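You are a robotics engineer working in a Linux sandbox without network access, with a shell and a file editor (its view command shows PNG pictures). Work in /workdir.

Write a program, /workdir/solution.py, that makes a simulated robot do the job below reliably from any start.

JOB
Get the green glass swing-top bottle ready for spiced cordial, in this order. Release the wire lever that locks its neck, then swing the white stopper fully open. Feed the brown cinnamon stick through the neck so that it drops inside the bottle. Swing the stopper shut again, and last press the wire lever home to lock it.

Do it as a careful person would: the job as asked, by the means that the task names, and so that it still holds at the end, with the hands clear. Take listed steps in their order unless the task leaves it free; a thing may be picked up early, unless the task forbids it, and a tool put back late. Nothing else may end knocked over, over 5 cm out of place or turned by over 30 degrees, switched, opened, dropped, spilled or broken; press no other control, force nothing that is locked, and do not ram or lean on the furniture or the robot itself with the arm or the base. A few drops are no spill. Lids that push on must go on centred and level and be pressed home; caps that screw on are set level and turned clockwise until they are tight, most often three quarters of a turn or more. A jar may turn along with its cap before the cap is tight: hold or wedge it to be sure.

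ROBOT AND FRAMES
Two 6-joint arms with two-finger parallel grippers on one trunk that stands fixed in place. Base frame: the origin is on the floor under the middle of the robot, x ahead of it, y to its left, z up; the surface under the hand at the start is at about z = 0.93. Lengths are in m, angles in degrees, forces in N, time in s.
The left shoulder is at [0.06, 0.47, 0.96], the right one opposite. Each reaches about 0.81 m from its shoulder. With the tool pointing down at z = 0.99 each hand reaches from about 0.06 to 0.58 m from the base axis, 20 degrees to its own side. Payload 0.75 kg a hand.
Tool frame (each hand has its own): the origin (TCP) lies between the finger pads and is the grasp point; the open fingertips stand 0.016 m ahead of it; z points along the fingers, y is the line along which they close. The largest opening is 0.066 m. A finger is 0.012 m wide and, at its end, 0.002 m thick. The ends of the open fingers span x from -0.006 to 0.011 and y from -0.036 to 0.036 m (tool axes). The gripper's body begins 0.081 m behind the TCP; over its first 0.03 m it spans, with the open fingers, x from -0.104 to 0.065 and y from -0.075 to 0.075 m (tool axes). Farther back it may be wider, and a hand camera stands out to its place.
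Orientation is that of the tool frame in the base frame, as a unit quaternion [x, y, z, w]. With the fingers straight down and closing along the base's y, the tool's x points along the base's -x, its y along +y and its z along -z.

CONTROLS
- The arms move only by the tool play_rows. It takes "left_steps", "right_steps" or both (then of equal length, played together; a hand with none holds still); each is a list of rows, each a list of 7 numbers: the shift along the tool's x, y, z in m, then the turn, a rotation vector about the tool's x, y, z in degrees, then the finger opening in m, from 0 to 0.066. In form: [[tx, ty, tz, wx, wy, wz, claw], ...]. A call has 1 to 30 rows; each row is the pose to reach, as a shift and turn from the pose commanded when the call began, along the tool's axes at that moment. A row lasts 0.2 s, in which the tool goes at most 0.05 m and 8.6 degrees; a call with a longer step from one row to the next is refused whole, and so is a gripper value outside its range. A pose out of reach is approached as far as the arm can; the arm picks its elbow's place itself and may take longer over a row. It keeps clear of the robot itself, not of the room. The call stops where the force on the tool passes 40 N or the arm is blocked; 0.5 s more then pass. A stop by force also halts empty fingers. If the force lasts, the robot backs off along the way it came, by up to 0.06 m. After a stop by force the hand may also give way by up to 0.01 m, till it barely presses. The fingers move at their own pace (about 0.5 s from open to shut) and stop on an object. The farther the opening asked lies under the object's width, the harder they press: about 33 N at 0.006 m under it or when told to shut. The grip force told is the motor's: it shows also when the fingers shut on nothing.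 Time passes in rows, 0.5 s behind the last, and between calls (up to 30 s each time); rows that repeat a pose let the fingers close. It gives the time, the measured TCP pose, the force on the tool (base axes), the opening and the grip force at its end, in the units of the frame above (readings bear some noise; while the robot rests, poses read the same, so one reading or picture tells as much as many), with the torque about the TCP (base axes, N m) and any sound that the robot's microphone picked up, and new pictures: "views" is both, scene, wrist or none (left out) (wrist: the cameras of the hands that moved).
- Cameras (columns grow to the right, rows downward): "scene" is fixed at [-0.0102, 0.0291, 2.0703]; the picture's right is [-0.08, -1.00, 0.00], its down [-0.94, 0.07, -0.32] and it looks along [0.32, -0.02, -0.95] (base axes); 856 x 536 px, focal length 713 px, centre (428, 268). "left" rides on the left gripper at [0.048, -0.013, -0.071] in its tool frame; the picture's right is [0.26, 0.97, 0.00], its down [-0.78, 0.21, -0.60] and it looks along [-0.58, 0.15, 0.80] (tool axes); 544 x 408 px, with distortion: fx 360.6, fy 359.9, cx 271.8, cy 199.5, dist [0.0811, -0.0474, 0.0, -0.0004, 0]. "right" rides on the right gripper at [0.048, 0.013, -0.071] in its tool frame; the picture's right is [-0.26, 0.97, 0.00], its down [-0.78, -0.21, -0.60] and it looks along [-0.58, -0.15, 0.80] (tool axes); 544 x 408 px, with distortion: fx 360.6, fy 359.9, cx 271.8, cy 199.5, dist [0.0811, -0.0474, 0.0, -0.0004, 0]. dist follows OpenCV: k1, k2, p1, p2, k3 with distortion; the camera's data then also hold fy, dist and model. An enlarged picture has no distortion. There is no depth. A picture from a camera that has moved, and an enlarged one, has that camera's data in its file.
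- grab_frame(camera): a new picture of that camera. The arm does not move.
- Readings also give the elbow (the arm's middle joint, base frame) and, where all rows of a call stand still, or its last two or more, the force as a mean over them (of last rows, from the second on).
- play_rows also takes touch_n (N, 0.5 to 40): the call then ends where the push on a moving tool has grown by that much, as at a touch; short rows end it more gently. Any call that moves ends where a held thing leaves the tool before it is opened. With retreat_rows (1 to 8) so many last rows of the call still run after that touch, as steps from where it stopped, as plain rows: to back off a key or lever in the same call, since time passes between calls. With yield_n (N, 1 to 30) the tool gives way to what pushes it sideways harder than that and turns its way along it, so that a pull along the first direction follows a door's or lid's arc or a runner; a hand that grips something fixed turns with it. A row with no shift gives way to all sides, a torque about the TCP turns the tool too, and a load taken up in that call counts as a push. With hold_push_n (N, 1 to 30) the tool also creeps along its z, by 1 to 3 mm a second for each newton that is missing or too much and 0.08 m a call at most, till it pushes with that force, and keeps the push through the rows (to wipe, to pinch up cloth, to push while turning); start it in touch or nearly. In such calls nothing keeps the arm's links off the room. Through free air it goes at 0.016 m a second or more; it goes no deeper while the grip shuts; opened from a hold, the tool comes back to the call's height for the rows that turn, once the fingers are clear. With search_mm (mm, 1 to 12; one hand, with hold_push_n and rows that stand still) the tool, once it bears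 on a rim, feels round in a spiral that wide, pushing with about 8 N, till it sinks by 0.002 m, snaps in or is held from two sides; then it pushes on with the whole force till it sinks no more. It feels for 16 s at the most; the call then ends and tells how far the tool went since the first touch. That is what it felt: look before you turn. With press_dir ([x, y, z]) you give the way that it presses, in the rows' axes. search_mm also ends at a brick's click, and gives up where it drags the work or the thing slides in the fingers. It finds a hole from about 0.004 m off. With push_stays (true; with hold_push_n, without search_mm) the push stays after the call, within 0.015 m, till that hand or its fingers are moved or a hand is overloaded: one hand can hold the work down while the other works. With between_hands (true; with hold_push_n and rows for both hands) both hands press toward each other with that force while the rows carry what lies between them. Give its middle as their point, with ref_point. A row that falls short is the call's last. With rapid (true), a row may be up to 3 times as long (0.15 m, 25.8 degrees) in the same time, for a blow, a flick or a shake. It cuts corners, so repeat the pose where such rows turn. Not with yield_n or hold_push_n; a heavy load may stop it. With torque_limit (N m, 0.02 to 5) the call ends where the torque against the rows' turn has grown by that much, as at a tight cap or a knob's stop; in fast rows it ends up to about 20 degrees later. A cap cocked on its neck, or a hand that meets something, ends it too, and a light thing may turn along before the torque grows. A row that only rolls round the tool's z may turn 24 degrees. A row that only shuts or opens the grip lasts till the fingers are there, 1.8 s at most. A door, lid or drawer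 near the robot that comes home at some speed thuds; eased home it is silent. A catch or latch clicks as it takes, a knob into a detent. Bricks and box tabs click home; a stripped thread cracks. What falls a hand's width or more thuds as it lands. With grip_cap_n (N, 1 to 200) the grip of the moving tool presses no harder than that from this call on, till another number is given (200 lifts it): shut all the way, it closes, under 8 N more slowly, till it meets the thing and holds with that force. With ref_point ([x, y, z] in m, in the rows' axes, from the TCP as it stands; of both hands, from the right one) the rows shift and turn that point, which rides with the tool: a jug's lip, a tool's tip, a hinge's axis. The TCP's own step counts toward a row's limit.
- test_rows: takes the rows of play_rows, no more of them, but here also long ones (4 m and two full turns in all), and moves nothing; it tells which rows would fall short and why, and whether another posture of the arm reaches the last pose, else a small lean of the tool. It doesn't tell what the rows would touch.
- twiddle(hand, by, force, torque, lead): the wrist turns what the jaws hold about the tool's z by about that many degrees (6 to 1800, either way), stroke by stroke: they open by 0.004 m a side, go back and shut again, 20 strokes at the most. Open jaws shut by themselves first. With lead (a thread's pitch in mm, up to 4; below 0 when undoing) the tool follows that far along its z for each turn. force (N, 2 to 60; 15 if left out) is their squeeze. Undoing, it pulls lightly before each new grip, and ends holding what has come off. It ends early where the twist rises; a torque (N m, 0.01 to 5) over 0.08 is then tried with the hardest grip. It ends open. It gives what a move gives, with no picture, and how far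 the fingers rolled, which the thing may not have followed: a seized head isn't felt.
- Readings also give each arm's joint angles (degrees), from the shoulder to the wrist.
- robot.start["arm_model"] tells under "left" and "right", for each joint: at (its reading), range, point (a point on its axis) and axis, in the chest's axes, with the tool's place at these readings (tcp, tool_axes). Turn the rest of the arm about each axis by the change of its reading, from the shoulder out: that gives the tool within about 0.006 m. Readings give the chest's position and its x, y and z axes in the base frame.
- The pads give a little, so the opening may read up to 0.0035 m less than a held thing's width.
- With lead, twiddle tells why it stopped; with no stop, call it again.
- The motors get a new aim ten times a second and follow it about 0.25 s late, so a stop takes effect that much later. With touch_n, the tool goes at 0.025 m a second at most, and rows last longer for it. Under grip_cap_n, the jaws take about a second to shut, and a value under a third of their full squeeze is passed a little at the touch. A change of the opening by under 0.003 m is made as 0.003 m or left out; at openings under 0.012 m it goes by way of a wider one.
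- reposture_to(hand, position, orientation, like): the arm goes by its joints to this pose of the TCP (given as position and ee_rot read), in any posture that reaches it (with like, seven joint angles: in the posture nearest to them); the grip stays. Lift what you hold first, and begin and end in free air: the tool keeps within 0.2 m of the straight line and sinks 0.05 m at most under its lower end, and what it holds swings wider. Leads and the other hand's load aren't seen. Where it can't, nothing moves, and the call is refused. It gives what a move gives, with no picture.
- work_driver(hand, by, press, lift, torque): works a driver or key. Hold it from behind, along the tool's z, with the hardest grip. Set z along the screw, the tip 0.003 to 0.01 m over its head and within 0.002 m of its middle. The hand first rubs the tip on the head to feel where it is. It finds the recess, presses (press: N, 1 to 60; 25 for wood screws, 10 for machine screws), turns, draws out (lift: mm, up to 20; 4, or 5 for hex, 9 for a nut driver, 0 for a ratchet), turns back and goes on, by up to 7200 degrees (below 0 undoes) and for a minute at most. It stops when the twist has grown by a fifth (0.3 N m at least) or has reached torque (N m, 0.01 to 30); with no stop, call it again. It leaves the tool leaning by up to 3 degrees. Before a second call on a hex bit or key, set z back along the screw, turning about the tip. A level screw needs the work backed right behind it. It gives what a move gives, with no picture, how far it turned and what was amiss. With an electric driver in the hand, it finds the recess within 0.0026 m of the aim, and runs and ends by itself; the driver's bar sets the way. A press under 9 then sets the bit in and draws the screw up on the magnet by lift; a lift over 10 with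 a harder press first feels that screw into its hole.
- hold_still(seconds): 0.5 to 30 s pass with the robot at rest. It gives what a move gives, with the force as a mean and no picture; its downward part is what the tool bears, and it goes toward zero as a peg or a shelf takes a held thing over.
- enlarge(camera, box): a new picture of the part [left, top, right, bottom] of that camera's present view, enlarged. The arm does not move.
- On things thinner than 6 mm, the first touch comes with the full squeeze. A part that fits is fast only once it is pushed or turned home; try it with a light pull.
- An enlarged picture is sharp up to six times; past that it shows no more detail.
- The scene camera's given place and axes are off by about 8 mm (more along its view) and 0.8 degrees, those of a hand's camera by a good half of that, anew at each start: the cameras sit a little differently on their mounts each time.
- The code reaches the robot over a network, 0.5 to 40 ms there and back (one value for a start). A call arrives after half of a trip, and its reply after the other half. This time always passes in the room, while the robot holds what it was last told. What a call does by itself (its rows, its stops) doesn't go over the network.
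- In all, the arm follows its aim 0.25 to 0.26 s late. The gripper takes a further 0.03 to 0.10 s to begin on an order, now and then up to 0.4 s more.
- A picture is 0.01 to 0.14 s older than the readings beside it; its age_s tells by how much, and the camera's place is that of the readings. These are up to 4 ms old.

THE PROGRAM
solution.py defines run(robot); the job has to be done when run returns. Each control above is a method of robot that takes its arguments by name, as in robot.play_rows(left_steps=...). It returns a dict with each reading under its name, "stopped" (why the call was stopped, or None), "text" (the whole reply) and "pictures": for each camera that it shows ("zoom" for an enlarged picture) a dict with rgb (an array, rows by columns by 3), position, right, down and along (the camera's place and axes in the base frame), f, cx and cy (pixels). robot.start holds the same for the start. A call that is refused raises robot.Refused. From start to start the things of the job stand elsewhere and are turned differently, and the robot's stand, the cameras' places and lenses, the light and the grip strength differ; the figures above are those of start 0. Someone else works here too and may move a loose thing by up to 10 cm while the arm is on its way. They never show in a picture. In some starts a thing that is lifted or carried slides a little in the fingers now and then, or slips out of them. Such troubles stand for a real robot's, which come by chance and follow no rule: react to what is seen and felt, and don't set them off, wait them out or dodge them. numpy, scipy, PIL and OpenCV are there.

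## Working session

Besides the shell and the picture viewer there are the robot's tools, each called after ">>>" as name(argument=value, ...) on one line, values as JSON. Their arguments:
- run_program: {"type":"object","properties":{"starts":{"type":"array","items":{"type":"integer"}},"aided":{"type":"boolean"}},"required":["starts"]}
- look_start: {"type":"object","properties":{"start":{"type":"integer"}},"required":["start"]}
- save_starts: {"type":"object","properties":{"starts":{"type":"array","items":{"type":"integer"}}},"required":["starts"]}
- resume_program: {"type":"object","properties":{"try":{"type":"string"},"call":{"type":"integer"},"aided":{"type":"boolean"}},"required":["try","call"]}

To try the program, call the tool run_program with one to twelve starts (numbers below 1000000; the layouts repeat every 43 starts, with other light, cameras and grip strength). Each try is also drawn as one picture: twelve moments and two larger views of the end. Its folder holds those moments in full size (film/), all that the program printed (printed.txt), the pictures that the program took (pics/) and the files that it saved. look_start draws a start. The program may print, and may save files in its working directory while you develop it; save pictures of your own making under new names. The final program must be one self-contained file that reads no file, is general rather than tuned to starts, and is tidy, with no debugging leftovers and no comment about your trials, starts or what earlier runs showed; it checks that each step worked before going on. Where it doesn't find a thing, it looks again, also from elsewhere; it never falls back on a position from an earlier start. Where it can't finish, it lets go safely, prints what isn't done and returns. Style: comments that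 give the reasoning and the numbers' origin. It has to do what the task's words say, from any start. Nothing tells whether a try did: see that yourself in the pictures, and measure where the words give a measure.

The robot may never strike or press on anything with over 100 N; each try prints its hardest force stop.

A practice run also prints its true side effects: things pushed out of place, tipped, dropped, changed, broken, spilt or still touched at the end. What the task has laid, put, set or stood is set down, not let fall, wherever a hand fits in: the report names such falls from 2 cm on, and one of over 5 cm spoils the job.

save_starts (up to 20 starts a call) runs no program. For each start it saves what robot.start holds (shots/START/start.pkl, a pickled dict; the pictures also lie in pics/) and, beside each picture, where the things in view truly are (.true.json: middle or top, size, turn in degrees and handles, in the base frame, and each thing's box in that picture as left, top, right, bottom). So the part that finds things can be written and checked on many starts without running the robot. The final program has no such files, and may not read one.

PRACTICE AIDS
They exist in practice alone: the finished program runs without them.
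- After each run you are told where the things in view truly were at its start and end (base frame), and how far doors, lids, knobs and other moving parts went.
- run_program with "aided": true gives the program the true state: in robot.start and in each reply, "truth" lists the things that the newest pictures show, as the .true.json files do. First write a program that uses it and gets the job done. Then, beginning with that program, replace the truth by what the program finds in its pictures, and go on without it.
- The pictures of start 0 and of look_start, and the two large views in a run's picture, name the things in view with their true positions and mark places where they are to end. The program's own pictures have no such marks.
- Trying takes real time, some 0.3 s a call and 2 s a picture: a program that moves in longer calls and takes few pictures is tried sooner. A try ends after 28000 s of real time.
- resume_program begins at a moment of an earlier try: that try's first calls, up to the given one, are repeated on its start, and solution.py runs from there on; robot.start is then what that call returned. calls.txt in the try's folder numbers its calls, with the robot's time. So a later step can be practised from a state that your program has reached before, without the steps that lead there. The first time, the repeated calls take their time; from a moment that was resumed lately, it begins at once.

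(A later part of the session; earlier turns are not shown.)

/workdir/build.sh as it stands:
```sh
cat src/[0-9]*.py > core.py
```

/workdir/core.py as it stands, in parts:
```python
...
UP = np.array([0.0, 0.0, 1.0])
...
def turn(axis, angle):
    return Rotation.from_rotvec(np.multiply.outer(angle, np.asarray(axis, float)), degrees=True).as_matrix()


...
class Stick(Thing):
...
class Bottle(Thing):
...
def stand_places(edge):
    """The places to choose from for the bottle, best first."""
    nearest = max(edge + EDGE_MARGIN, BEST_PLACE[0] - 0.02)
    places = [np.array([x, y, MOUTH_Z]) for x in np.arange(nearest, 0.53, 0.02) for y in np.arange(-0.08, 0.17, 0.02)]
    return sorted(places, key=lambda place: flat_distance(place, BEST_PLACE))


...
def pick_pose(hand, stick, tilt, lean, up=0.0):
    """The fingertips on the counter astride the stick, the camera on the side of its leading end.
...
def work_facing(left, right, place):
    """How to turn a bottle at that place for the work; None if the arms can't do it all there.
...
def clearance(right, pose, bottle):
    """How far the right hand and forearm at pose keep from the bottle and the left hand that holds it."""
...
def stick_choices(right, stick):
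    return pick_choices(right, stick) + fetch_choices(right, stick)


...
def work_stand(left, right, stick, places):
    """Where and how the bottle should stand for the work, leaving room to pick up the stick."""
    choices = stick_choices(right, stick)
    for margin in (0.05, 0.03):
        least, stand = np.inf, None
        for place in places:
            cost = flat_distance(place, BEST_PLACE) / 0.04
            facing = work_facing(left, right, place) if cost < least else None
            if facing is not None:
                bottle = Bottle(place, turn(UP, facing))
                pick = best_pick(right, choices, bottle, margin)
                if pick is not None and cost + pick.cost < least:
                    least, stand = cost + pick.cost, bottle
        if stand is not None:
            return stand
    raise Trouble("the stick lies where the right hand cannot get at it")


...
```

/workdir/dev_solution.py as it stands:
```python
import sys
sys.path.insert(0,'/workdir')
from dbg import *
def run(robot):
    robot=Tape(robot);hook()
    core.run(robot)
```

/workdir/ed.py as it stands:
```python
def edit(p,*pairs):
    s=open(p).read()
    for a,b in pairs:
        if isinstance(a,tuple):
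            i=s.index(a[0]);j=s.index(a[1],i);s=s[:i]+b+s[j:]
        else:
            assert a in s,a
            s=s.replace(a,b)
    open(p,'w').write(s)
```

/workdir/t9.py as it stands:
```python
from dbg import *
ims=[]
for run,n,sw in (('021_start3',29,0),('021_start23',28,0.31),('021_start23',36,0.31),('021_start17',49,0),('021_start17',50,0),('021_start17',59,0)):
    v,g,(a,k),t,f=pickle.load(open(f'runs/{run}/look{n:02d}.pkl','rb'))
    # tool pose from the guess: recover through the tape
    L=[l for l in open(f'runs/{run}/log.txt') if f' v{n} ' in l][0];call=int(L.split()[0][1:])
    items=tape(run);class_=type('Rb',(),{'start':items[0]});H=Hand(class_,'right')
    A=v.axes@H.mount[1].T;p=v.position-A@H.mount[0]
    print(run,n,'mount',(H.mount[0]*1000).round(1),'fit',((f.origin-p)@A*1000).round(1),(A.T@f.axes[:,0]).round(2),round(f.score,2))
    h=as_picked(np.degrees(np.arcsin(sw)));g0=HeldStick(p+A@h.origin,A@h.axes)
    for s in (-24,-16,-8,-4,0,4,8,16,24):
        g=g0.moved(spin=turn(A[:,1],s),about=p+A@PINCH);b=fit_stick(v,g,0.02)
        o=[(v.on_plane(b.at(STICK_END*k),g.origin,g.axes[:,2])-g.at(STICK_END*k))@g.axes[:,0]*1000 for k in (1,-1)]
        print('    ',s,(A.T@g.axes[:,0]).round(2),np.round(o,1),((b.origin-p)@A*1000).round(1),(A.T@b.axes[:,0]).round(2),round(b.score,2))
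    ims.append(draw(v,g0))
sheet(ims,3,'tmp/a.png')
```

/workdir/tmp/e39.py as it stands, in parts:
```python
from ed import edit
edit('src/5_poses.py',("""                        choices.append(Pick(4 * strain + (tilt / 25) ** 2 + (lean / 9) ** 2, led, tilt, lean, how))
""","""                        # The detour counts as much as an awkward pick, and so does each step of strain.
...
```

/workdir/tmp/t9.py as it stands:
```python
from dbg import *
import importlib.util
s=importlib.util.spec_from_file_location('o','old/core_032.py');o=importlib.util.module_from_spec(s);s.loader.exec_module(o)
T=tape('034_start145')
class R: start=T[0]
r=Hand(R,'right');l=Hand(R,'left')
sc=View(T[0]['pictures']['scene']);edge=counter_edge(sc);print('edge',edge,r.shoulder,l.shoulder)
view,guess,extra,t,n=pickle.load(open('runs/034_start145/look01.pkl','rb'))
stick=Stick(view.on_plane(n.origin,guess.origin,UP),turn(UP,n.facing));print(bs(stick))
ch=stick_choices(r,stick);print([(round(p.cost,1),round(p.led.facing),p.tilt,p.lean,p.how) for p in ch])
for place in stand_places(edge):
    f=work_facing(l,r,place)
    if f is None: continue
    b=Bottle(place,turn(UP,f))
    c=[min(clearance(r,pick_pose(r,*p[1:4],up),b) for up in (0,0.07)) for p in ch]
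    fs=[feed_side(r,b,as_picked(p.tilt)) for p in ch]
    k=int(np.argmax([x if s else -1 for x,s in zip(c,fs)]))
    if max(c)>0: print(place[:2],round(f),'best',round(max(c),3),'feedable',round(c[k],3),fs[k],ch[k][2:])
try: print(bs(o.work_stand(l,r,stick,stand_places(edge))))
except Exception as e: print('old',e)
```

```bash
cd /workdir; export PYTHONPATH=.:$PYTHONPATH; python tmp/t9.py | cut -c1-900; cat > tmp/t13.py <<'E'
import sys;sys.path.insert(0,'tmp')
from t11 import *
def best(a):
    x,y,f,edge=a
    stick=Stick(np.array([x,y,.934]),turn(UP,f));ch=stick_choices(r,stick);m=-1
    if not ch: return None
    poses=[[pick_pose(r,*p[1:4],up) for up in (0,.07)] for p in ch]
    for place in stand_places(edge):
        fa=work_facing(l,r,place)
        if fa is None: continue
        b=Bottle(place,turn(UP,fa))
        m=max(m,max(min(clearance(r,q,b) for q in P) for P in poses))
        if m>0.06: break
    return m
if __name__=='__main__':
  for f,edge in((90,0.36),(56,0.32),(-110,0.37)):
    xs=np.arange(.40,.53,.02);ys=np.arange(-.10,.03,.02)
    with mp.Pool(2) as P: Z=P.map(best,[(x,y,f,edge) for x in xs for y in ys])
    print(f,edge,'y',ys.round(2))
    for i,x in enumerate(xs): print(round(x,2),[None if z is None else round(z*1000) for z in Z[i*len(ys):(i+1)*len(ys)]])
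E
OMP_NUM_THREADS=1 timeout 500 python tmp/t13.py
```

```text
edge 0.3600000000000001 [ 0.0599 -0.47    0.9599] [0.0599 0.47   0.9599]
[461 -35 934] tilt [0. 0.] psi 90 =0.00
[(np.float64(2.8), -90, -12, 12, 'lift'), (np.float64(5.7), 90, 18, -12, 'lift'), (5.0, -90, -25, 0, 'drag'), (5.4, -90, -30, 0, 'drag'), (6.0, -180, -35, 0, 'rake'), (6.0, -90, -35, 0, 'drag'), (6.1, -90, -15, 12, 'drag'), (6.4, -90, -20, 12, 'drag'), (6.6, -180, -40, 0, 'rake'), (6.6, -90, -40, 0, 'drag'), (6.8, -90, -25, 12, 'drag'), (7.2, -90, -30, 12, 'drag'), (7.2, -180, -45, 0, 'rake'), (7.2, -90, -45, 0, 'drag'), (7.7, -90, -35, -12, 'drag'), (7.7, -90, -35, 12, 'drag'), (8.3, -90, -40, -12, 'drag'), (8.3, -90, -40, 12, 'drag'), (8.6, -90, -20, 0, 'drag'), (9.0, -180, -25, 0, 'rake'), (9.0, -90, -25, 0, 'drag'), (9.0, -90, -45, -12, 'drag'), (9.0, -90, -45, 12, 'drag'), (9.4, -180, -30, 0, 'rake'), (9.4, -90, -30, 0, 'drag'), (9.9, -90, -10, 12, 'drag'), (10.0, -180, -35, 0, 'rake'), (10.0, -90, -35, 0, 'drag'), (10.1, -90, -15, 12, 'drag'), (10.4, -90, -20, 12, 'drag'), (10.6, -
[0.425 0.04 ] -29 best 0.008 feedable 0.008 125.0 (-45, 12, 'drag')
[0.425 0.06 ] -32 best 0.028 feedable 0.028 125.0 (-45, 12, 'drag')
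[0.445 0.04 ] -34 best 0.007 feedable 0.007 125.0 (-45, 12, 'drag')
[0.445 0.06 ] -37 best 0.027 feedable 0.027 125.0 (-45, 12, 'drag')
[0.425 0.08 ] -35 best 0.048 feedable 0.048 125.0 (-45, 12, 'drag')
[0.465 0.04 ] -39 best 0.007 feedable 0.007 125.0 (-45, -12, 'drag')
[0.445 0.08 ] -40 best 0.047 feedable 0.047 125.0 (-45, 12, 'drag')
[0.465 0.06 ] -42 best 0.027 feedable 0.027 125.0 (-45, -12, 'drag')
[0.485 0.04 ] -45 best 0.007 feedable 0.007 125.0 (-45, -12, 'drag')
old the stick lies where the right hand cannot get at it
90 0.36 y [-0.1  -0.08 -0.06 -0.04 -0.02  0.    0.02]
0.4 [72, 72, 72, 52, 41, 36, 33]
0.42 [72, 72, 72, 52, 32, 17, 14]
0.44 [72, 72, 72, 52, 32, 12, -6]
0.46 [72, 72, 72, 52, 32, 13, -7]
0.48 [72, 72, 72, 53, 33, 13, -5]
0.5 [76, 76, 76, 57, 38, 20, 1]
0.52 [65, 65, 65, 65, 44, 25, 6]
56 0.32 y [-0.1  -0.08 -0.06 -0.04 -0.02  0.    0.02]
0.4 [63, 63, 63, 72, 52, 36, 33]
0.42 [72, 72, 63, 73, 53, 33, 14]
0.44 [73, 73, 73, 77, 58, 40, 22]
0.46 [67, 67, 67, 67, 67, 50, 35]
0.48 [63, 63, 63, 63, 63, 63, 48]
0.5 [63, 62, 62, 62, 62, 62, 62]
0.52 [76, 62, 64, 64, 64, 64, 64]
-110 0.37 y [-0.1  -0.08 -0.06 -0.04 -0.02  0.    0.02]
0.4 [75, 75, 63, 56, 38, 22, 21]
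0.42 [68, 68, 68, 50, 31, 12, 5]
0.44 [62, 62, 62, 43, 24, 6, -13]
0.46 [79, 62, 59, 39, 19, 0, -17]
0.48 [79, 79, 59, 40, 20, 1, -17]
0.5 [64, 64, 64, 45, 27, 11, -2]
0.52 [72, 72, 72, 55, 39, 26, 14]
```

```bash
cd /workdir; cat > tmp/e40.py <<'E'
from ed import edit
edit('src/5_poses.py',("    for margin in (0.05, 0.03):","    for margin in (0.05, 0.03, 0.015):"),
('''leaving room to pick up the stick."""''','''leaving room to get at the stick.

    That room should cover what the scene camera and the two arms may be off: up to 2 cm each."""'''))
E
export PYTHONPATH=.:$PYTHONPATH; python tmp/e40.py; sh build.sh; awk 'length>120' core.py; cp dev_solution.py solution.py
```

```text
(no output)
```

>>> run_program(starts=[145,188,231,152,195,198,151,167,169,147,153,156], aided=true)

```text
start 145: the program ran to its end; ended at 559 s after 351 calls; force stops 0; side effects: none; picture: runs/035_start145/film.png
truly, at the start (base frame, m): apple bottle wire lever middle [0.369, 0.012, 1.107], turned to -0.0 degrees (shut 0.0, open 60.0); apple bottle stopper middle [0.385, 0.006, 1.142], turned to -0.0 degrees (shut 0.0, open 130.0); cinnamon stick middle [0.451, -0.047, 0.934], turned 0.0 degrees; apple bottle middle [0.384, 0.006, 1.032], turned -112.0 degrees; pistachio middle [0.653, 0.485, 0.942], turned -120.0 degrees; pistachio middle [0.653, 0.509, 0.942], turned -100.0 degrees; pistachio middle [0.663, 0.497, 0.941], turned -86.0 degrees; pistachio middle [0.669, 0.474, 0.942], turned -68.0 degrees; pistachio middle [0.667, 0.527, 0.942], turned 174.0 degrees; pistachio middle [0.676, 0.484, 0.941], turned -33.0 degrees; pistachio middle [0.674, 0.516, 0.941], turned -148.0 degrees; grey bowl middle [0.685, 0.497, 0.962], turned 0.0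 degrees; pistachio middle [0.684, 0.469, 0.942], turned 30.0 degrees; pistachio middle [0.686, 0.497, 0.941], turned 92.0 degrees; pistachio middle [0.685, 0.531, 0.943], turned 116.0 degrees; grounds cup middle [0.686, -0.45, 0.967], turned -90.0 degrees
truly, at the end (base frame, m): apple bottle wire lever middle [0.364, 0.007, 1.107], turned to -0.0 degrees (shut 0.0, open 60.0); apple bottle stopper middle [0.38, 0.0, 1.142], turned to -0.0 degrees (shut 0.0, open 130.0); apple bottle middle [0.379, 0.0, 1.032], turned -114.0 degrees; pistachio middle [0.653, 0.485, 0.942], turned -120.0 degrees; pistachio middle [0.653, 0.509, 0.942], turned -100.0 degrees; pistachio middle [0.663, 0.497, 0.941], turned -86.0 degrees; pistachio middle [0.669, 0.474, 0.942], turned -68.0 degrees; pistachio middle [0.667, 0.527, 0.942], turned 174.0 degrees; pistachio middle [0.676, 0.484, 0.941], turned -33.0 degrees; pistachio middle [0.674, 0.516, 0.941], turned -148.0 degrees; grey bowl middle [0.685, 0.497, 0.962], turned 0.0 degrees; pistachio middle [0.684, 0.469, 0.942], turned 30.0 degrees; pistachio middle [0.686, 0.497, 0.941], turned 92.0 degrees; grounds cup middle [0.686, -0.45, 0.967], turned -90.0 degrees; pistachio middle [0.685, 0.531, 0.943], turned 116.0 degrees; coffee mill middle [0.71, -0.45, 1.011], turned -90.0 degrees
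truly, parts that move: apple bottle wire lever turns from 0 (shut) to 60 (open) degrees: -0 at the start, -0 to 60 on the way, -0 at the end; apple bottle stopper turns from 0 (shut) to 130 (open) degrees: -0 at the start, -0 to 130 on the way, -0 at the end; drawer unit top drawer slides from 0 (shut) to 400 (open) mm: 0 at the start, 0 to 0 on the way, 0 at the end; coffee mill crank turns from 0 (shut) to 360 (open) degrees: -0 at the start, -0 to -0 on the way, -0 at the end; baking cabinet top drawer slides from 0 (shut) to 400 (open) mm: 0 at the start, 0 to 0 on the way, 0 at the end; drawer unit third drawer slides from 0 (shut) to 400 (open) mm: 0 at the start, 0 to 0 on the way, 0 at the end
Done.

start 188: the program ran to its end; ended at 463 s after 283 calls; force stops 0; side effects: none; picture: runs/035_start188/film.png
truly, at the start (base frame, m): apple bottle wire lever middle [0.369, 0.012, 1.107], turned to -0.0 degrees (shut 0.0, open 60.0); apple bottle stopper middle [0.385, 0.006, 1.142], turned to -0.0 degrees (shut 0.0, open 130.0); cinnamon stick middle [0.451, -0.047, 0.934], turned 0.0 degrees; apple bottle middle [0.384, 0.006, 1.032], turned -112.0 degrees; pistachio middle [0.676, 0.484, 0.941], turned -33.0 degrees; pistachio middle [0.674, 0.516, 0.941], turned -148.0 degrees; grey bowl middle [0.685, 0.497, 0.962], turned 0.0 degrees; pistachio middle [0.684, 0.469, 0.942], turned 30.0 degrees; pistachio middle [0.686, 0.497, 0.941], turned 92.0 degrees; pistachio middle [0.685, 0.531, 0.943], turned 116.0 degrees; grounds cup middle [0.686, -0.45, 0.967], turned -90.0 degrees; coffee mill middle [0.71, -0.45, 1.011], turned -90.0 degrees; pistachio middle [0.694, 0.483, 0.942], turned 19.0 degrees; pistachio middle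 [0.693, 0.51, 0.941], turned 145.0 degrees
truly, at the end (base frame, m): apple bottle wire lever middle [0.367, 0.008, 1.107], turned to -0.0 degrees (shut 0.0, open 60.0); apple bottle stopper middle [0.383, 0.002, 1.142], turned to -0.0 degrees (shut 0.0, open 130.0); cinnamon stick middle [0.37, 0.0, 0.969], turned -164.0 degrees; apple bottle middle [0.382, 0.002, 1.032], turned -112.0 degrees; coffee mill crank middle [0.71, -0.506, 1.119], turned to -0.0 degrees (shut 0.0, open 360.0); pistachio middle [0.676, 0.484, 0.941], turned -33.0 degrees; pistachio middle [0.674, 0.516, 0.941], turned -148.0 degrees; grey bowl middle [0.685, 0.497, 0.962], turned 0.0 degrees; pistachio middle [0.684, 0.469, 0.942], turned 30.0 degrees; pistachio middle [0.686, 0.497, 0.941], turned 92.0 degrees; pistachio middle [0.685, 0.531, 0.943], turned 116.0 degrees; grounds cup middle [0.686, -0.45, 0.967], turned -90.0 degrees; coffee mill middle [0.71, -0.45, 1.011], turned -90.0 degrees; pistachio middle [0.694, 0.483, 0.942], turned 19.0 degrees; pistachio middle [0.693, 0.51, 0.941], turned 145.0 degrees
truly, parts that move: apple bottle wire lever turns from 0 (shut) to 60 (open) degrees: -0 at the start, -0 to 60 on the way, -0 at the end; apple bottle stopper turns from 0 (shut) to 130 (open) degrees: -0 at the start, -0 to 130 on the way, -0 at the end; drawer unit top drawer slides from 0 (shut) to 400 (open) mm: 0 at the start, 0 to 0 on the way, 0 at the end; coffee mill crank turns from 0 (shut) to 360 (open) degrees: -0 at the start, -0 to -0 on the way, -0 at the end; baking cabinet top drawer slides from 0 (shut) to 400 (open) mm: 0 at the start, 0 to 0 on the way, 0 at the end; drawer unit third drawer slides from 0 (shut) to 400 (open) mm: 0 at the start, 0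 to 0 on the way, 0 at the end
Done.

start 231: the program ran to its end; ended at 461 s after 278 calls; force stops 0; side effects: none; picture: runs/035_start231/film.png
truly, at the start (base frame, m): apple bottle wire lever middle [0.369, 0.012, 1.107], turned to -0.0 degrees (shut 0.0, open 60.0); apple bottle stopper middle [0.385, 0.006, 1.142], turned to -0.0 degrees (shut 0.0, open 130.0); cinnamon stick middle [0.451, -0.047, 0.934], turned 0.0 degrees; apple bottle middle [0.384, 0.006, 1.032], turned -112.0 degrees; coffee mill crank middle [0.71, -0.506, 1.119], turned to -0.0 degrees (shut 0.0, open 360.0); pistachio middle [0.653, 0.485, 0.942], turned -120.0 degrees; pistachio middle [0.653, 0.509, 0.942], turned -100.0 degrees; pistachio middle [0.663, 0.497, 0.941], turned -86.0 degrees; pistachio middle [0.669, 0.474, 0.942], turned -68.0 degrees; pistachio middle [0.667, 0.527, 0.942], turned 174.0 degrees; pistachio middle [0.676, 0.484, 0.941], turned -33.0 degrees; pistachio middle [0.674, 0.516, 0.941], turned -148.0 degrees; grey bowl middle [0.685, 0.497, 0.962], turned 0.0 degrees; pistachio middle [0.684, 0.469, 0.942], turned 30.0 degrees; pistachio middle [0.686, 0.497, 0.941], turned 92.0 degrees; pistachio middle [0.685, 0.531, 0.943], turned 116.0 degrees
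truly, at the end (base frame, m): apple bottle wire lever middle [0.363, 0.011, 1.107], turned to -0.0 degrees (shut 0.0, open 60.0); apple bottle stopper middle [0.379, 0.004, 1.142], turned to -0.0 degrees (shut 0.0, open 130.0); cinnamon stick middle [0.381, 0.003, 0.969], turned -167.0 degrees; apple bottle middle [0.378, 0.005, 1.032], turned -113.0 degrees; coffee mill crank middle [0.71, -0.506, 1.119], turned to -0.0 degrees (shut 0.0, open 360.0); pistachio middle [0.653, 0.485, 0.942], turned -120.0 degrees; pistachio middle [0.653, 0.509, 0.942], turned -100.0 degrees; pistachio middle [0.663, 0.497, 0.941], turned -86.0 degrees; pistachio middle [0.669, 0.474, 0.942], turned -68.0 degrees; pistachio middle [0.667, 0.527, 0.942], turned 174.0 degrees; pistachio middle [0.676, 0.484, 0.941], turned -33.0 degrees; pistachio middle [0.674, 0.516, 0.941], turned -148.0 degrees; grey bowl middle [0.685, 0.497, 0.962], turned 0.0 degrees; pistachio middle [0.684, 0.469, 0.942], turned 30.0 degrees; pistachio middle [0.686, 0.497, 0.941], turned 92.0 degrees; pistachio middle [0.685, 0.531, 0.943], turned 116.0 degrees
truly, parts that move: apple bottle wire lever turns from 0 (shut) to 60 (open) degrees: -0 at the start, -0 to 60 on the way, -0 at the end; apple bottle stopper turns from 0 (shut) to 130 (open) degrees: -0 at the start, -0 to 130 on the way, -0 at the end; coffee mill crank turns from 0 (shut) to 360 (open) degrees: -0 at the start, -0 to -0 on the way, -0 at the end; drawer unit top drawer slides from 0 (shut) to 400 (open) mm: 0 at the start, 0 to 0 on the way, 0 at the end; baking cabinet top drawer slides from 0 (shut) to 400 (open) mm: 0 at the start, 0 to 0 on the way, 0 at the end; drawer unit third drawer slides from 0 (shut) to 400 (open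) mm: 0 at the start, 0 to 0 on the way, 0 at the end
Done.

start 152: the program ran to its end; ended at 398 s after 251 calls; force stops 0; side effects: none; picture: runs/035_start152/film.png
truly, at the start (base frame, m): apple bottle wire lever middle [0.388, 0.018, 1.107], turned to -0.0 degrees (shut 0.0, open 60.0); apple bottle stopper middle [0.371, 0.021, 1.142], turned to -0.0 degrees (shut 0.0, open 130.0); cinnamon stick middle [0.459, -0.055, 0.934], turned 146.0 degrees; apple bottle middle [0.372, 0.021, 1.032], turned 80.0 degrees; pistachio middle [0.613, 0.497, 0.941], turned -86.0 degrees; pistachio middle [0.619, 0.474, 0.942], turned -68.0 degrees; pistachio middle [0.617, 0.527, 0.942], turned 174.0 degrees; pistachio middle [0.626, 0.484, 0.941], turned -33.0 degrees; grey bowl middle [0.635, 0.497, 0.962], turned 0.0 degrees; pistachio middle [0.624, 0.516, 0.941], turned -148.0 degrees; pistachio middle [0.634, 0.469, 0.942], turned 30.0 degrees; pistachio middle [0.636, 0.497, 0.941], turned 92.0 degrees; grounds cup middle [0.636, -0.45, 0.967], turned -90.0 degrees; coffee mill middle [0.66, -0.45, 1.011], turned -90.0 degrees; pistachio middle [0.635, 0.531, 0.943], turned 116.0 degrees; pistachio middle [0.644, 0.483, 0.942], turned 19.0 degrees
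truly, at the end (base frame, m): apple bottle wire lever middle [0.39, 0.018, 1.107], turned to -0.0 degrees (shut 0.0, open 60.0); apple bottle stopper middle [0.373, 0.021, 1.142], turned to -0.0 degrees (shut 0.0, open 130.0); cinnamon stick middle [0.385, 0.028, 0.969], turned -147.0 degrees; apple bottle middle [0.374, 0.021, 1.032], turned 80.0 degrees; pistachio middle [0.613, 0.497, 0.941], turned -86.0 degrees; pistachio middle [0.619, 0.474, 0.942], turned -68.0 degrees; pistachio middle [0.617, 0.527, 0.942], turned 174.0 degrees; pistachio middle [0.626, 0.484, 0.941], turned -33.0 degrees; grey bowl middle [0.635, 0.497, 0.962], turned 0.0 degrees; pistachio middle [0.624, 0.516, 0.941], turned -148.0 degrees; pistachio middle [0.634, 0.469, 0.942], turned 30.0 degrees; pistachio middle [0.636, 0.497, 0.941], turned 92.0 degrees; grounds cup middle [0.636, -0.45, 0.967], turned -90.0 degrees; coffee mill middle [0.66, -0.45, 1.011], turned -90.0 degrees; pistachio middle [0.635, 0.531, 0.943], turned 116.0 degrees; pistachio middle [0.644, 0.483, 0.942], turned 19.0 degrees
truly, parts that move: apple bottle wire lever turns from 0 (shut) to 60 (open) degrees: -0 at the start, -0 to 60 on the way, -0 at the end; apple bottle stopper turns from 0 (shut) to 130 (open) degrees: -0 at the start, -0 to 130 on the way, -0 at the end; mug wall cupboard flap turns from 0 (shut) to 85 (open) degrees: 0 at the start, 0 to 0 on the way, 0 at the end; baking cabinet top drawer slides from 0 (shut) to 400 (open) mm: 0 at the start, 0 to 0 on the way, 0 at the end; drawer unit top drawer slides from 0 (shut) to 400 (open) mm: 0 at the start, 0 to 0 on the way, 0 at the end; coffee mill crank turns from 0 (shut) to 360 (open) degrees: -0 at the start, -0 to -0 on the way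, -0 at the end
Could not drop the cinnamon stick into the bottle: the stick was not seen where it should be.
Done.

start 195: the program ran to its end; ended at 188 s after 114 calls; force stops 0; side effects: swing bottle was pushed out of place; picture: runs/035_start195/film.png
truly, at the start (base frame, m): apple bottle wire lever middle [0.388, 0.018, 1.107], turned to -0.0 degrees (shut 0.0, open 60.0); apple bottle stopper middle [0.371, 0.021, 1.142], turned to -0.0 degrees (shut 0.0, open 130.0); cinnamon stick middle [0.459, -0.055, 0.934], turned 146.0 degrees; apple bottle middle [0.372, 0.021, 1.032], turned 80.0 degrees; pistachio middle [0.603, 0.485, 0.942], turned -120.0 degrees; pistachio middle [0.603, 0.509, 0.942], turned -100.0 degrees; pistachio middle [0.613, 0.497, 0.941], turned -86.0 degrees; pistachio middle [0.619, 0.474, 0.942], turned -68.0 degrees; pistachio middle [0.617, 0.527, 0.942], turned 174.0 degrees; pistachio middle [0.626, 0.484, 0.941], turned -33.0 degrees; grey bowl middle [0.635, 0.497, 0.962], turned 0.0 degrees; pistachio middle [0.624, 0.516, 0.941], turned -148.0 degrees; pistachio middle [0.634, 0.469, 0.942], turned 30.0 degrees; pistachio middle [0.636, 0.497, 0.941], turned 92.0 degrees; grounds cup middle [0.636, -0.45, 0.967], turned -90.0 degrees; coffee mill middle [0.66, -0.45, 1.011], turned -90.0 degrees
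truly, at the end (base frame, m): apple bottle wire lever middle [0.401, 0.088, 1.128], turned to 59.5 degrees (shut 0.0, open 60.0); apple bottle stopper middle [0.355, 0.116, 1.142], turned to 130.0 degrees (shut 0.0, open 130.0); cinnamon stick middle [0.441, 0.04, 0.934], turned 145.0 degrees; apple bottle middle [0.384, 0.099, 1.032], turned 59.0 degrees; pistachio middle [0.603, 0.485, 0.942], turned -120.0 degrees; pistachio middle [0.603, 0.509, 0.942], turned -100.0 degrees; pistachio middle [0.613, 0.497, 0.941], turned -86.0 degrees; pistachio middle [0.619, 0.474, 0.942], turned -68.0 degrees; pistachio middle [0.617, 0.527, 0.942], turned 174.0 degrees; pistachio middle [0.626, 0.484, 0.941], turned -33.0 degrees; grey bowl middle [0.635, 0.497, 0.962], turned 0.0 degrees; pistachio middle [0.624, 0.516, 0.941], turned -148.0 degrees; pistachio middle [0.634, 0.469, 0.942], turned 30.0 degrees; pistachio middle [0.636, 0.497, 0.941], turned 92.0 degrees; pistachio middle [0.635, 0.531, 0.943], turned 116.0 degrees; coffee mill middle [0.66, -0.45, 1.011], turned -90.0 degrees
truly, parts that move: apple bottle wire lever turns from 0 (shut) to 60 (open) degrees: -0 at the start, -0 to 60 on the way, 59.5 at the end; apple bottle stopper turns from 0 (shut) to 130 (open) degrees: -0 at the start, -0 to 130 on the way, 130 at the end; mug wall cupboard flap turns from 0 (shut) to 85 (open) degrees: 0 at the start, 0 to 0 on the way, 0 at the end; baking cabinet top drawer slides from 0 (shut) to 400 (open) mm: 0 at the start, 0 to 0 on the way, 0 at the end; drawer unit top drawer slides from 0 (shut) to 400 (open) mm: 0 at the start, 0 to 0 on the way, 0 at the end
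Could not drop the cinnamon stick into the bottle: the stick was not seen where it should be.
Could not drop the cinnamon stick into the bottle: the stick lies where the right hand cannot get at it.
Could not drop the cinnamon stick into the bottle: the stick lies where the right hand cannot get at it.
Could not drop the cinnamon stick into the bottle: the stick lies where the right hand cannot get at it.
Could not drop the cinnamon stick into the bottle: the stick lies where the right hand cannot get at it.
Could not drop the cinnamon stick into the bottle: the stick lies where the right hand cannot get at it.
Not done: drop the cinnamon stick into the bottle; swing the stopper shut; press the wire lever home; put the bottle back.

start 198: the program ran to its end; ended at 512 s after 308 calls; force stops 0; side effects: none; picture: runs/035_start198/film.png
truly, at the start (base frame, m): apple bottle wire lever middle [0.611, 0.172, 1.107], turned to -0.0 degrees (shut 0.0, open 60.0); apple bottle stopper middle [0.619, 0.157, 1.142], turned to -0.0 degrees (shut 0.0, open 130.0); cinnamon stick middle [0.503, -0.039, 0.934], turned -135.0 degrees; apple bottle middle [0.619, 0.158, 1.032], turned -150.0 degrees; coffee mill crank middle [0.71, -0.456, 1.119], turned to -0.0 degrees (shut 0.0, open 360.0); pistachio middle [0.653, 0.535, 0.942], turned -120.0 degrees; pistachio middle [0.653, 0.559, 0.942], turned -100.0 degrees; pistachio middle [0.663, 0.547, 0.941], turned -86.0 degrees; pistachio middle [0.669, 0.524, 0.942], turned -68.0 degrees; pistachio middle [0.676, 0.534, 0.941], turned -33.0 degrees; coffee canister middle [0.68, -0.57, 0.97], turned -90.0 degrees; pistachio middle [0.667, 0.577, 0.942], turned 174.0 degrees; grey bowl middle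 [0.685, 0.547, 0.962], turned 0.0 degrees; pistachio middle [0.674, 0.566, 0.941], turned -148.0 degrees; pistachio middle [0.684, 0.519, 0.942], turned 30.0 degrees; pistachio middle [0.686, 0.547, 0.941], turned 92.0 degrees
truly, at the end (base frame, m): apple bottle wire lever middle [0.618, 0.172, 1.107], turned to -0.0 degrees (shut 0.0, open 60.0); apple bottle stopper middle [0.627, 0.158, 1.142], turned to -0.0 degrees (shut 0.0, open 130.0); cinnamon stick middle [0.626, 0.158, 0.961], turned 10.0 degrees; apple bottle middle [0.627, 0.158, 1.032], turned -148.0 degrees; coffee mill crank middle [0.71, -0.456, 1.119], turned to -0.0 degrees (shut 0.0, open 360.0); pistachio middle [0.653, 0.535, 0.942], turned -120.0 degrees; pistachio middle [0.653, 0.559, 0.942], turned -100.0 degrees; pistachio middle [0.663, 0.547, 0.941], turned -86.0 degrees; pistachio middle [0.669, 0.524, 0.942], turned -68.0 degrees; coffee canister middle [0.68, -0.57, 0.97], turned -90.0 degrees; pistachio middle [0.676, 0.534, 0.941], turned -33.0 degrees; pistachio middle [0.667, 0.577, 0.942], turned 174.0 degrees; grey bowl middle [0.685, 0.547, 0.962], turned 0.0 degrees; pistachio middle [0.674, 0.566, 0.941], turned -148.0 degrees; pistachio middle [0.684, 0.519, 0.942], turned 30.0 degrees; pistachio middle [0.686, 0.547, 0.941], turned 92.0 degrees
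truly, parts that move: apple bottle wire lever turns from 0 (shut) to 60 (open) degrees: -0 at the start, -0 to 60 on the way, -0 at the end; apple bottle stopper turns from 0 (shut) to 130 (open) degrees: -0 at the start, -0 to 130 on the way, -0 at the end; coffee mill crank turns from 0 (shut) to 360 (open) degrees: -0 at the start, -0 to -0 on the way, -0 at the end; drawer unit top drawer slides from 0 (shut) to 400 (open) mm: 0 at the start, 0 to 0 on the way, 0 at the end; baking cabinet top drawer slides from 0 (shut) to 400 (open) mm: 0 at the start, 0 to 0 on the way, 0 at the end; drawer unit third drawer slides from 0 (shut) to 400 (open) mm: 0 at the start, 0 to 0 on the way, 0 at the end
Done.

start 151: the program ran to its end; ended at 382 s after 233 calls; force stops 0; side effects: none; picture: runs/035_start151/film.png
truly, at the start (base frame, m): apple bottle wire lever middle [0.329, 0.072, 1.107], turned to -0.0 degrees (shut 0.0, open 60.0); apple bottle stopper middle [0.344, 0.081, 1.142], turned to -0.0 degrees (shut 0.0, open 130.0); cinnamon stick middle [0.462, -0.067, 0.934], turned -79.0 degrees; apple bottle middle [0.343, 0.081, 1.032], turned -58.0 degrees; coffee mill crank middle [0.66, -0.506, 1.119], turned to -0.0 degrees (shut 0.0, open 360.0); pistachio middle [0.603, 0.485, 0.942], turned -120.0 degrees; pistachio middle [0.603, 0.509, 0.942], turned -100.0 degrees; pistachio middle [0.613, 0.497, 0.941], turned -86.0 degrees; pistachio middle [0.619, 0.474, 0.942], turned -68.0 degrees; pistachio middle [0.617, 0.527, 0.942], turned 174.0 degrees; pistachio middle [0.626, 0.484, 0.941], turned -33.0 degrees; grey bowl middle [0.635, 0.497, 0.962], turned 0.0 degrees; pistachio middle [0.624, 0.516, 0.941], turned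 -148.0 degrees; pistachio middle [0.634, 0.469, 0.942], turned 30.0 degrees; pistachio middle [0.636, 0.497, 0.941], turned 92.0 degrees; pistachio middle [0.635, 0.531, 0.943], turned 116.0 degrees
truly, at the end (base frame, m): apple bottle wire lever middle [0.321, 0.065, 1.107], turned to -0.0 degrees (shut 0.0, open 60.0); apple bottle stopper middle [0.335, 0.074, 1.142], turned to -0.0 degrees (shut 0.0, open 130.0); cinnamon stick middle [0.336, 0.076, 0.962], turned -34.0 degrees; apple bottle middle [0.335, 0.074, 1.032], turned -57.0 degrees; coffee mill crank middle [0.66, -0.506, 1.119], turned to -0.0 degrees (shut 0.0, open 360.0); pistachio middle [0.603, 0.485, 0.942], turned -120.0 degrees; pistachio middle [0.603, 0.509, 0.942], turned -100.0 degrees; pistachio middle [0.613, 0.497, 0.941], turned -86.0 degrees; pistachio middle [0.619, 0.474, 0.942], turned -68.0 degrees; pistachio middle [0.617, 0.527, 0.942], turned 174.0 degrees; pistachio middle [0.626, 0.484, 0.941], turned -33.0 degrees; grey bowl middle [0.635, 0.497, 0.962], turned 0.0 degrees; pistachio middle [0.624, 0.516, 0.941], turned -148.0 degrees; pistachio middle [0.634, 0.469, 0.942], turned 30.0 degrees; pistachio middle [0.636, 0.497, 0.941], turned 92.0 degrees; pistachio middle [0.635, 0.531, 0.943], turned 116.0 degrees
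truly, parts that move: apple bottle wire lever turns from 0 (shut) to 60 (open) degrees: -0 at the start, -0 to 60 on the way, -0 at the end; apple bottle stopper turns from 0 (shut) to 130 (open) degrees: -0 at the start, -0 to 130 on the way, -0 at the end; coffee mill crank turns from 0 (shut) to 360 (open) degrees: -0 at the start, -0 to -0 on the way, -0 at the end; baking cabinet top drawer slides from 0 (shut) to 400 (open) mm: 0 at the start, 0 to 0 on the way, 0 at the end; drawer unit top drawer slides from 0 (shut) to 400 (open) mm: 0 at the start, 0 to 0 on the way, 0 at the end; drawer unit third drawer slides from 0 (shut) to 400 (open) mm: 0 at the start, 0 to 0 on the way, 0 at the end
Done.

start 167: the program ran to its end; ended at 451 s after 275 calls; force stops 0; side effects: none; picture: runs/035_start167/film.png
truly, at the start (base frame, m): apple bottle wire lever middle [0.417, 0.039, 1.107], turned to -0.0 degrees (shut 0.0, open 60.0); apple bottle stopper middle [0.434, 0.036, 1.142], turned to -0.0 degrees (shut 0.0, open 130.0); cinnamon stick middle [0.443, -0.094, 0.934], turned -31.0 degrees; apple bottle middle [0.433, 0.036, 1.032], turned -101.0 degrees; pistachio middle [0.653, 0.459, 0.942], turned -100.0 degrees; pistachio middle [0.653, 0.435, 0.942], turned -120.0 degrees; pistachio middle [0.663, 0.447, 0.941], turned -86.0 degrees; pistachio middle [0.667, 0.477, 0.942], turned 174.0 degrees; pistachio middle [0.669, 0.424, 0.942], turned -68.0 degrees; pistachio middle [0.674, 0.466, 0.941], turned -148.0 degrees; pistachio middle [0.676, 0.434, 0.941], turned -33.0 degrees; grey bowl middle [0.685, 0.447, 0.962], turned 0.0 degrees; pistachio middle [0.685, 0.481, 0.943], turned 116.0 degrees; pistachio middle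 [0.686, 0.447, 0.941], turned 92.0 degrees; pistachio middle [0.684, 0.419, 0.942], turned 30.0 degrees; dip bowl middle [0.655, 0.645, 0.96], turned 0.0 degrees
truly, at the end (base frame, m): apple bottle wire lever middle [0.419, 0.031, 1.107], turned to -0.0 degrees (shut 0.0, open 60.0); apple bottle stopper middle [0.435, 0.028, 1.142], turned to -0.0 degrees (shut 0.0, open 130.0); cinnamon stick middle [0.441, 0.017, 0.968], turned -158.0 degrees; apple bottle middle [0.435, 0.028, 1.032], turned -102.0 degrees; pistachio middle [0.653, 0.459, 0.942], turned -100.0 degrees; pistachio middle [0.653, 0.435, 0.942], turned -120.0 degrees; pistachio middle [0.663, 0.447, 0.941], turned -86.0 degrees; pistachio middle [0.667, 0.477, 0.942], turned 174.0 degrees; pistachio middle [0.669, 0.424, 0.942], turned -68.0 degrees; pistachio middle [0.674, 0.466, 0.941], turned -148.0 degrees; pistachio middle [0.676, 0.434, 0.941], turned -33.0 degrees; grey bowl middle [0.685, 0.447, 0.962], turned 0.0 degrees; pistachio middle [0.685, 0.481, 0.943], turned 116.0 degrees; pistachio middle [0.686, 0.447, 0.941], turned 92.0 degrees; pistachio middle [0.684, 0.419, 0.942], turned 30.0 degrees; dip bowl middle [0.655, 0.645, 0.96], turned 0.0 degrees
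truly, parts that move: apple bottle wire lever turns from 0 (shut) to 60 (open) degrees: -0 at the start, -0 to 60 on the way, -0 at the end; apple bottle stopper turns from 0 (shut) to 130 (open) degrees: -0 at the start, -0 to 130 on the way, -0 at the end; drawer unit top drawer slides from 0 (shut) to 400 (open) mm: 0 at the start, 0 to 0 on the way, 0 at the end; coffee mill crank turns from 0 (shut) to 360 (open) degrees: -0 at the start, -0 to -0 on the way, -0 at the end; drawer unit third drawer slides from 0 (shut) to 400 (open) mm: 0 at the start, 0 to 0 on the way, 0 at the end
Done.

start 169: the program ran to its end; ended at 357 s after 223 calls; force stops 0; side effects: none; picture: runs/035_start169/film.png
truly, at the start (base frame, m): apple bottle wire lever middle [0.504, 0.023, 1.107], turned to -0.0 degrees (shut 0.0, open 60.0); apple bottle stopper middle [0.488, 0.017, 1.142], turned to -0.0 degrees (shut 0.0, open 130.0); cinnamon stick middle [0.453, -0.095, 0.934], turned -20.0 degrees; apple bottle middle [0.489, 0.017, 1.032], turned 111.0 degrees; pistachio middle [0.653, 0.459, 0.942], turned -100.0 degrees; pistachio middle [0.653, 0.435, 0.942], turned -120.0 degrees; pistachio middle [0.663, 0.447, 0.941], turned -86.0 degrees; pistachio middle [0.667, 0.477, 0.942], turned 174.0 degrees; pistachio middle [0.669, 0.424, 0.942], turned -68.0 degrees; pistachio middle [0.674, 0.466, 0.941], turned -148.0 degrees; grey bowl middle [0.685, 0.447, 0.962], turned 0.0 degrees; pistachio middle [0.676, 0.434, 0.941], turned -33.0 degrees; pistachio middle [0.685, 0.481, 0.943], turned 116.0 degrees; pistachio middle [0.686, 0.447, 0.941], turned 92.0 degrees; pistachio middle [0.684, 0.419, 0.942], turned 30.0 degrees; dip bowl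 middle [0.655, 0.645, 0.96], turned 0.0 degrees
truly, at the end (base frame, m): apple bottle wire lever middle [0.511, 0.026, 1.107], turned to -0.0 degrees (shut 0.0, open 60.0); apple bottle stopper middle [0.495, 0.02, 1.142], turned to -0.0 degrees (shut 0.0, open 130.0); cinnamon stick middle [0.495, 0.013, 0.961], turned 88.0 degrees; apple bottle middle [0.495, 0.02, 1.032], turned 111.0 degrees; pistachio middle [0.653, 0.459, 0.942], turned -100.0 degrees; pistachio middle [0.653, 0.435, 0.942], turned -120.0 degrees; pistachio middle [0.663, 0.447, 0.941], turned -86.0 degrees; pistachio middle [0.667, 0.477, 0.942], turned 174.0 degrees; pistachio middle [0.669, 0.424, 0.942], turned -68.0 degrees; pistachio middle [0.674, 0.466, 0.941], turned -148.0 degrees; pistachio middle [0.676, 0.434, 0.941], turned -33.0 degrees; grey bowl middle [0.685, 0.447, 0.962], turned 0.0 degrees; pistachio middle [0.685, 0.481, 0.943], turned 116.0 degrees; pistachio middle [0.686, 0.447, 0.941], turned 92.0 degrees; pistachio middle [0.684, 0.419, 0.942], turned 30.0 degrees; grounds cup middle [0.686, -0.5, 0.967], turned -90.0 degrees
truly, parts that move: apple bottle wire lever turns from 0 (shut) to 60 (open) degrees: -0 at the start, -0 to 60 on the way, -0 at the end; apple bottle stopper turns from 0 (shut) to 130 (open) degrees: -0 at the start, -0 to 130 on the way, -0 at the end; drawer unit top drawer slides from 0 (shut) to 400 (open) mm: 0 at the start, 0 to 0 on the way, 0 at the end; coffee mill crank turns from 0 (shut) to 360 (open) degrees: -0 at the start, -0 to -0 on the way, -0 at the end; baking cabinet top drawer slides from 0 (shut) to 400 (open) mm: 0 at the start, 0 to 0 on the way, 0 at the end; drawer unit third drawer slides from 0 (shut) to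 400 (open) mm: 0 at the start, 0 to 0 on the way, 0 at the end
Done.

start 147: the program ran to its end; ended at 371 s after 227 calls; force stops 0; side effects: none; picture: runs/035_start147/film.png
truly, at the start (base frame, m): apple bottle wire lever middle [0.591, 0.149, 1.107], turned to -0.0 degrees (shut 0.0, open 60.0); apple bottle stopper middle [0.581, 0.135, 1.142], turned to -0.0 degrees (shut 0.0, open 130.0); cinnamon stick middle [0.481, -0.104, 0.934], turned 141.0 degrees; apple bottle middle [0.581, 0.136, 1.032], turned 142.0 degrees; coffee mill crank middle [0.71, -0.506, 1.119], turned to -0.0 degrees (shut 0.0, open 360.0); pistachio middle [0.653, 0.485, 0.942], turned -120.0 degrees; pistachio middle [0.653, 0.509, 0.942], turned -100.0 degrees; pistachio middle [0.663, 0.497, 0.941], turned -86.0 degrees; pistachio middle [0.669, 0.474, 0.942], turned -68.0 degrees; pistachio middle [0.667, 0.527, 0.942], turned 174.0 degrees; pistachio middle [0.676, 0.484, 0.941], turned -33.0 degrees; pistachio middle [0.674, 0.516, 0.941], turned -148.0 degrees; grey bowl middle [0.685, 0.497, 0.962], turned 0.0 degrees; pistachio middle [0.684, 0.469, 0.942], turned 30.0 degrees; pistachio middle [0.686, 0.497, 0.941], turned 92.0 degrees; pistachio middle [0.685, 0.531, 0.943], turned 116.0 degrees
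truly, at the end (base frame, m): apple bottle wire lever middle [0.566, 0.174, 1.107], turned to -0.0 degrees (shut 0.0, open 60.0); apple bottle stopper middle [0.564, 0.157, 1.142], turned to -0.0 degrees (shut 0.0, open 130.0); cinnamon stick middle [0.574, 0.165, 0.968], turned -62.0 degrees; apple bottle middle [0.564, 0.158, 1.032], turned 172.0 degrees; coffee mill crank middle [0.71, -0.506, 1.119], turned to -0.0 degrees (shut 0.0, open 360.0); pistachio middle [0.653, 0.485, 0.942], turned -120.0 degrees; pistachio middle [0.653, 0.509, 0.942], turned -100.0 degrees; pistachio middle [0.663, 0.497, 0.941], turned -86.0 degrees; pistachio middle [0.669, 0.474, 0.942], turned -68.0 degrees; pistachio middle [0.667, 0.527, 0.942], turned 174.0 degrees; pistachio middle [0.676, 0.484, 0.941], turned -33.0 degrees; pistachio middle [0.674, 0.516, 0.941], turned -148.0 degrees; grey bowl middle [0.685, 0.497, 0.962], turned 0.0 degrees; pistachio middle [0.684, 0.469, 0.942], turned 30.0 degrees; pistachio middle [0.686, 0.497, 0.941], turned 92.0 degrees; pistachio middle [0.685, 0.531, 0.943], turned 116.0 degrees
truly, parts that move: apple bottle wire lever turns from 0 (shut) to 60 (open) degrees: -0 at the start, -0 to 60 on the way, -0 at the end; apple bottle stopper turns from 0 (shut) to 130 (open) degrees: -0 at the start, -0 to 130 on the way, -0 at the end; coffee mill crank turns from 0 (shut) to 360 (open) degrees: -0 at the start, -0 to -0 on the way, -0 at the end; drawer unit top drawer slides from 0 (shut) to 400 (open) mm: 0 at the start, 0 to 0 on the way, 0 at the end; baking cabinet top drawer slides from 0 (shut) to 400 (open) mm: 0 at the start, 0 to 0 on the way, 0 at the end; drawer unit third drawer slides from 0 (shut) to 400 (open) mm: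 0 at the start, 0 to 0 on the way, 0 at the end
Done.

start 153: the program ran to its end; ended at 510 s after 320 calls; force stops 0; side effects: none; picture: runs/035_start153/film.png
truly, at the start (base frame, m): apple bottle wire lever middle [0.479, 0.051, 1.107], turned to -0.0 degrees (shut 0.0, open 60.0); apple bottle stopper middle [0.495, 0.043, 1.142], turned to -0.0 degrees (shut 0.0, open 130.0); cinnamon stick middle [0.459, -0.124, 0.934], turned -46.0 degrees; apple bottle middle [0.494, 0.043, 1.032], turned -118.0 degrees; dip bowl middle [0.655, 0.545, 0.96], turned 0.0 degrees; pistachio middle [0.653, 0.359, 0.942], turned -100.0 degrees; pistachio middle [0.653, 0.335, 0.942], turned -120.0 degrees; pistachio middle [0.667, 0.377, 0.942], turned 174.0 degrees; pistachio middle [0.663, 0.347, 0.941], turned -86.0 degrees; round table mat middle [0.675, 0.535, 0.931], turned 0.0 degrees; pistachio middle [0.674, 0.366, 0.941], turned -148.0 degrees; pistachio middle [0.685, 0.381, 0.943], turned 116.0 degrees
truly, at the end (base frame, m): apple bottle wire lever middle [0.459, 0.06, 1.107], turned to -0.0 degrees (shut 0.0, open 60.0); apple bottle stopper middle [0.474, 0.05, 1.142], turned to -0.0 degrees (shut 0.0, open 130.0); cinnamon stick middle [0.474, 0.038, 0.968], turned -168.0 degrees; apple bottle middle [0.473, 0.051, 1.032], turned -125.0 degrees; dip bowl middle [0.655, 0.545, 0.96], turned 0.0 degrees; pistachio middle [0.653, 0.359, 0.942], turned -100.0 degrees; pistachio middle [0.653, 0.335, 0.942], turned -120.0 degrees; pistachio middle [0.667, 0.377, 0.942], turned 174.0 degrees; pistachio middle [0.663, 0.347, 0.941], turned -86.0 degrees; round table mat middle [0.675, 0.535, 0.931], turned 0.0 degrees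; pistachio middle [0.674, 0.366, 0.941], turned -148.0 degrees; pistachio middle [0.685, 0.381, 0.943], turned 116.0 degrees; grey bowl middle [0.685, 0.347, 0.962], turned 0.0 degrees; pistachio middle [0.669, 0.324, 0.942], turned -68.0 degrees
truly, parts that move: apple bottle wire lever turns from 0 (shut) to 60 (open) degrees: -0 at the start, -0.1 to 60 on the way, -0 at the end; apple bottle stopper turns from 0 (shut) to 130 (open) degrees: -0 at the start, -0 to 130 on the way, -0 at the end; drawer unit top drawer slides from 0 (shut) to 400 (open) mm: 0 at the start, 0 to 0 on the way, 0 at the end; drawer unit third drawer slides from 0 (shut) to 400 (open) mm: 0 at the start, 0 to 0 on the way, 0 at the end
Done.

start 156: the program ran to its end; ended at 435 s after 264 calls; force stops 0; side effects: none; picture: runs/035_start156/film.png
truly, at the start (base frame, m): apple bottle wire lever middle [0.496, 0.027, 1.107], turned to -0.0 degrees (shut 0.0, open 60.0); apple bottle stopper middle [0.497, 0.01, 1.142], turned to -0.0 degrees (shut 0.0, open 130.0); cinnamon stick middle [0.443, -0.097, 0.934], turned 127.0 degrees; apple bottle middle [0.497, 0.011, 1.032], turned -176.0 degrees; pistachio middle [0.613, 0.497, 0.941], turned -86.0 degrees; pistachio middle [0.619, 0.474, 0.942], turned -68.0 degrees; pistachio middle [0.617, 0.527, 0.942], turned 174.0 degrees; pistachio middle [0.626, 0.484, 0.941], turned -33.0 degrees; grey bowl middle [0.635, 0.497, 0.962], turned 0.0 degrees; pistachio middle [0.624, 0.516, 0.941], turned -148.0 degrees; pistachio middle [0.634, 0.469, 0.942], turned 30.0 degrees; pistachio middle [0.636, 0.497, 0.941], turned 92.0 degrees; grounds cup middle [0.636, -0.45, 0.967], turned -90.0 degrees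; coffee mill middle [0.66, -0.45, 1.011], turned -90.0 degrees; pistachio middle [0.635, 0.531, 0.943], turned 116.0 degrees; pistachio middle [0.644, 0.483, 0.942], turned 19.0 degrees
truly, at the end (base frame, m): apple bottle wire lever middle [0.497, 0.022, 1.107], turned to -0.0 degrees (shut 0.0, open 60.0); apple bottle stopper middle [0.493, 0.005, 1.142], turned to -0.0 degrees (shut 0.0, open 130.0); cinnamon stick middle [0.488, -0.002, 0.967], turned -81.0 degrees; apple bottle middle [0.493, 0.006, 1.032], turned 166.0 degrees; pistachio middle [0.613, 0.497, 0.941], turned -86.0 degrees; pistachio middle [0.619, 0.474, 0.942], turned -68.0 degrees; pistachio middle [0.617, 0.527, 0.942], turned 174.0 degrees; pistachio middle [0.626, 0.484, 0.941], turned -33.0 degrees; grey bowl middle [0.635, 0.497, 0.962], turned 0.0 degrees; pistachio middle [0.624, 0.516, 0.941], turned -148.0 degrees; pistachio middle [0.634, 0.469, 0.942], turned 30.0 degrees; grounds cup middle [0.636, -0.45, 0.967], turned -90.0 degrees; coffee mill middle [0.66, -0.45, 1.011], turned -90.0 degrees; pistachio middle [0.636, 0.497, 0.941], turned 92.0 degrees; pistachio middle [0.635, 0.531, 0.943], turned 116.0 degrees; pistachio middle [0.644, 0.483, 0.942], turned 19.0 degrees
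truly, parts that move: apple bottle wire lever turns from 0 (shut) to 60 (open) degrees: -0 at the start, -0 to 60 on the way, -0 at the end; apple bottle stopper turns from 0 (shut) to 130 (open) degrees: -0 at the start, -0 to 130 on the way, -0 at the end; mug wall cupboard flap turns from 0 (shut) to 85 (open) degrees: 0 at the start, 0 to 0 on the way, 0 at the end; baking cabinet top drawer slides from 0 (shut) to 400 (open) mm: 0 at the start, 0 to 0 on the way, 0 at the end; drawer unit top drawer slides from 0 (shut) to 400 (open) mm: 0 at the start, 0 to 0 on the way, 0 at the end; coffee mill crank turns from 0 (shut) to 360 (open) degrees: -0 at the start, -0 to -0 on the way, -0 at the end
Done.
```

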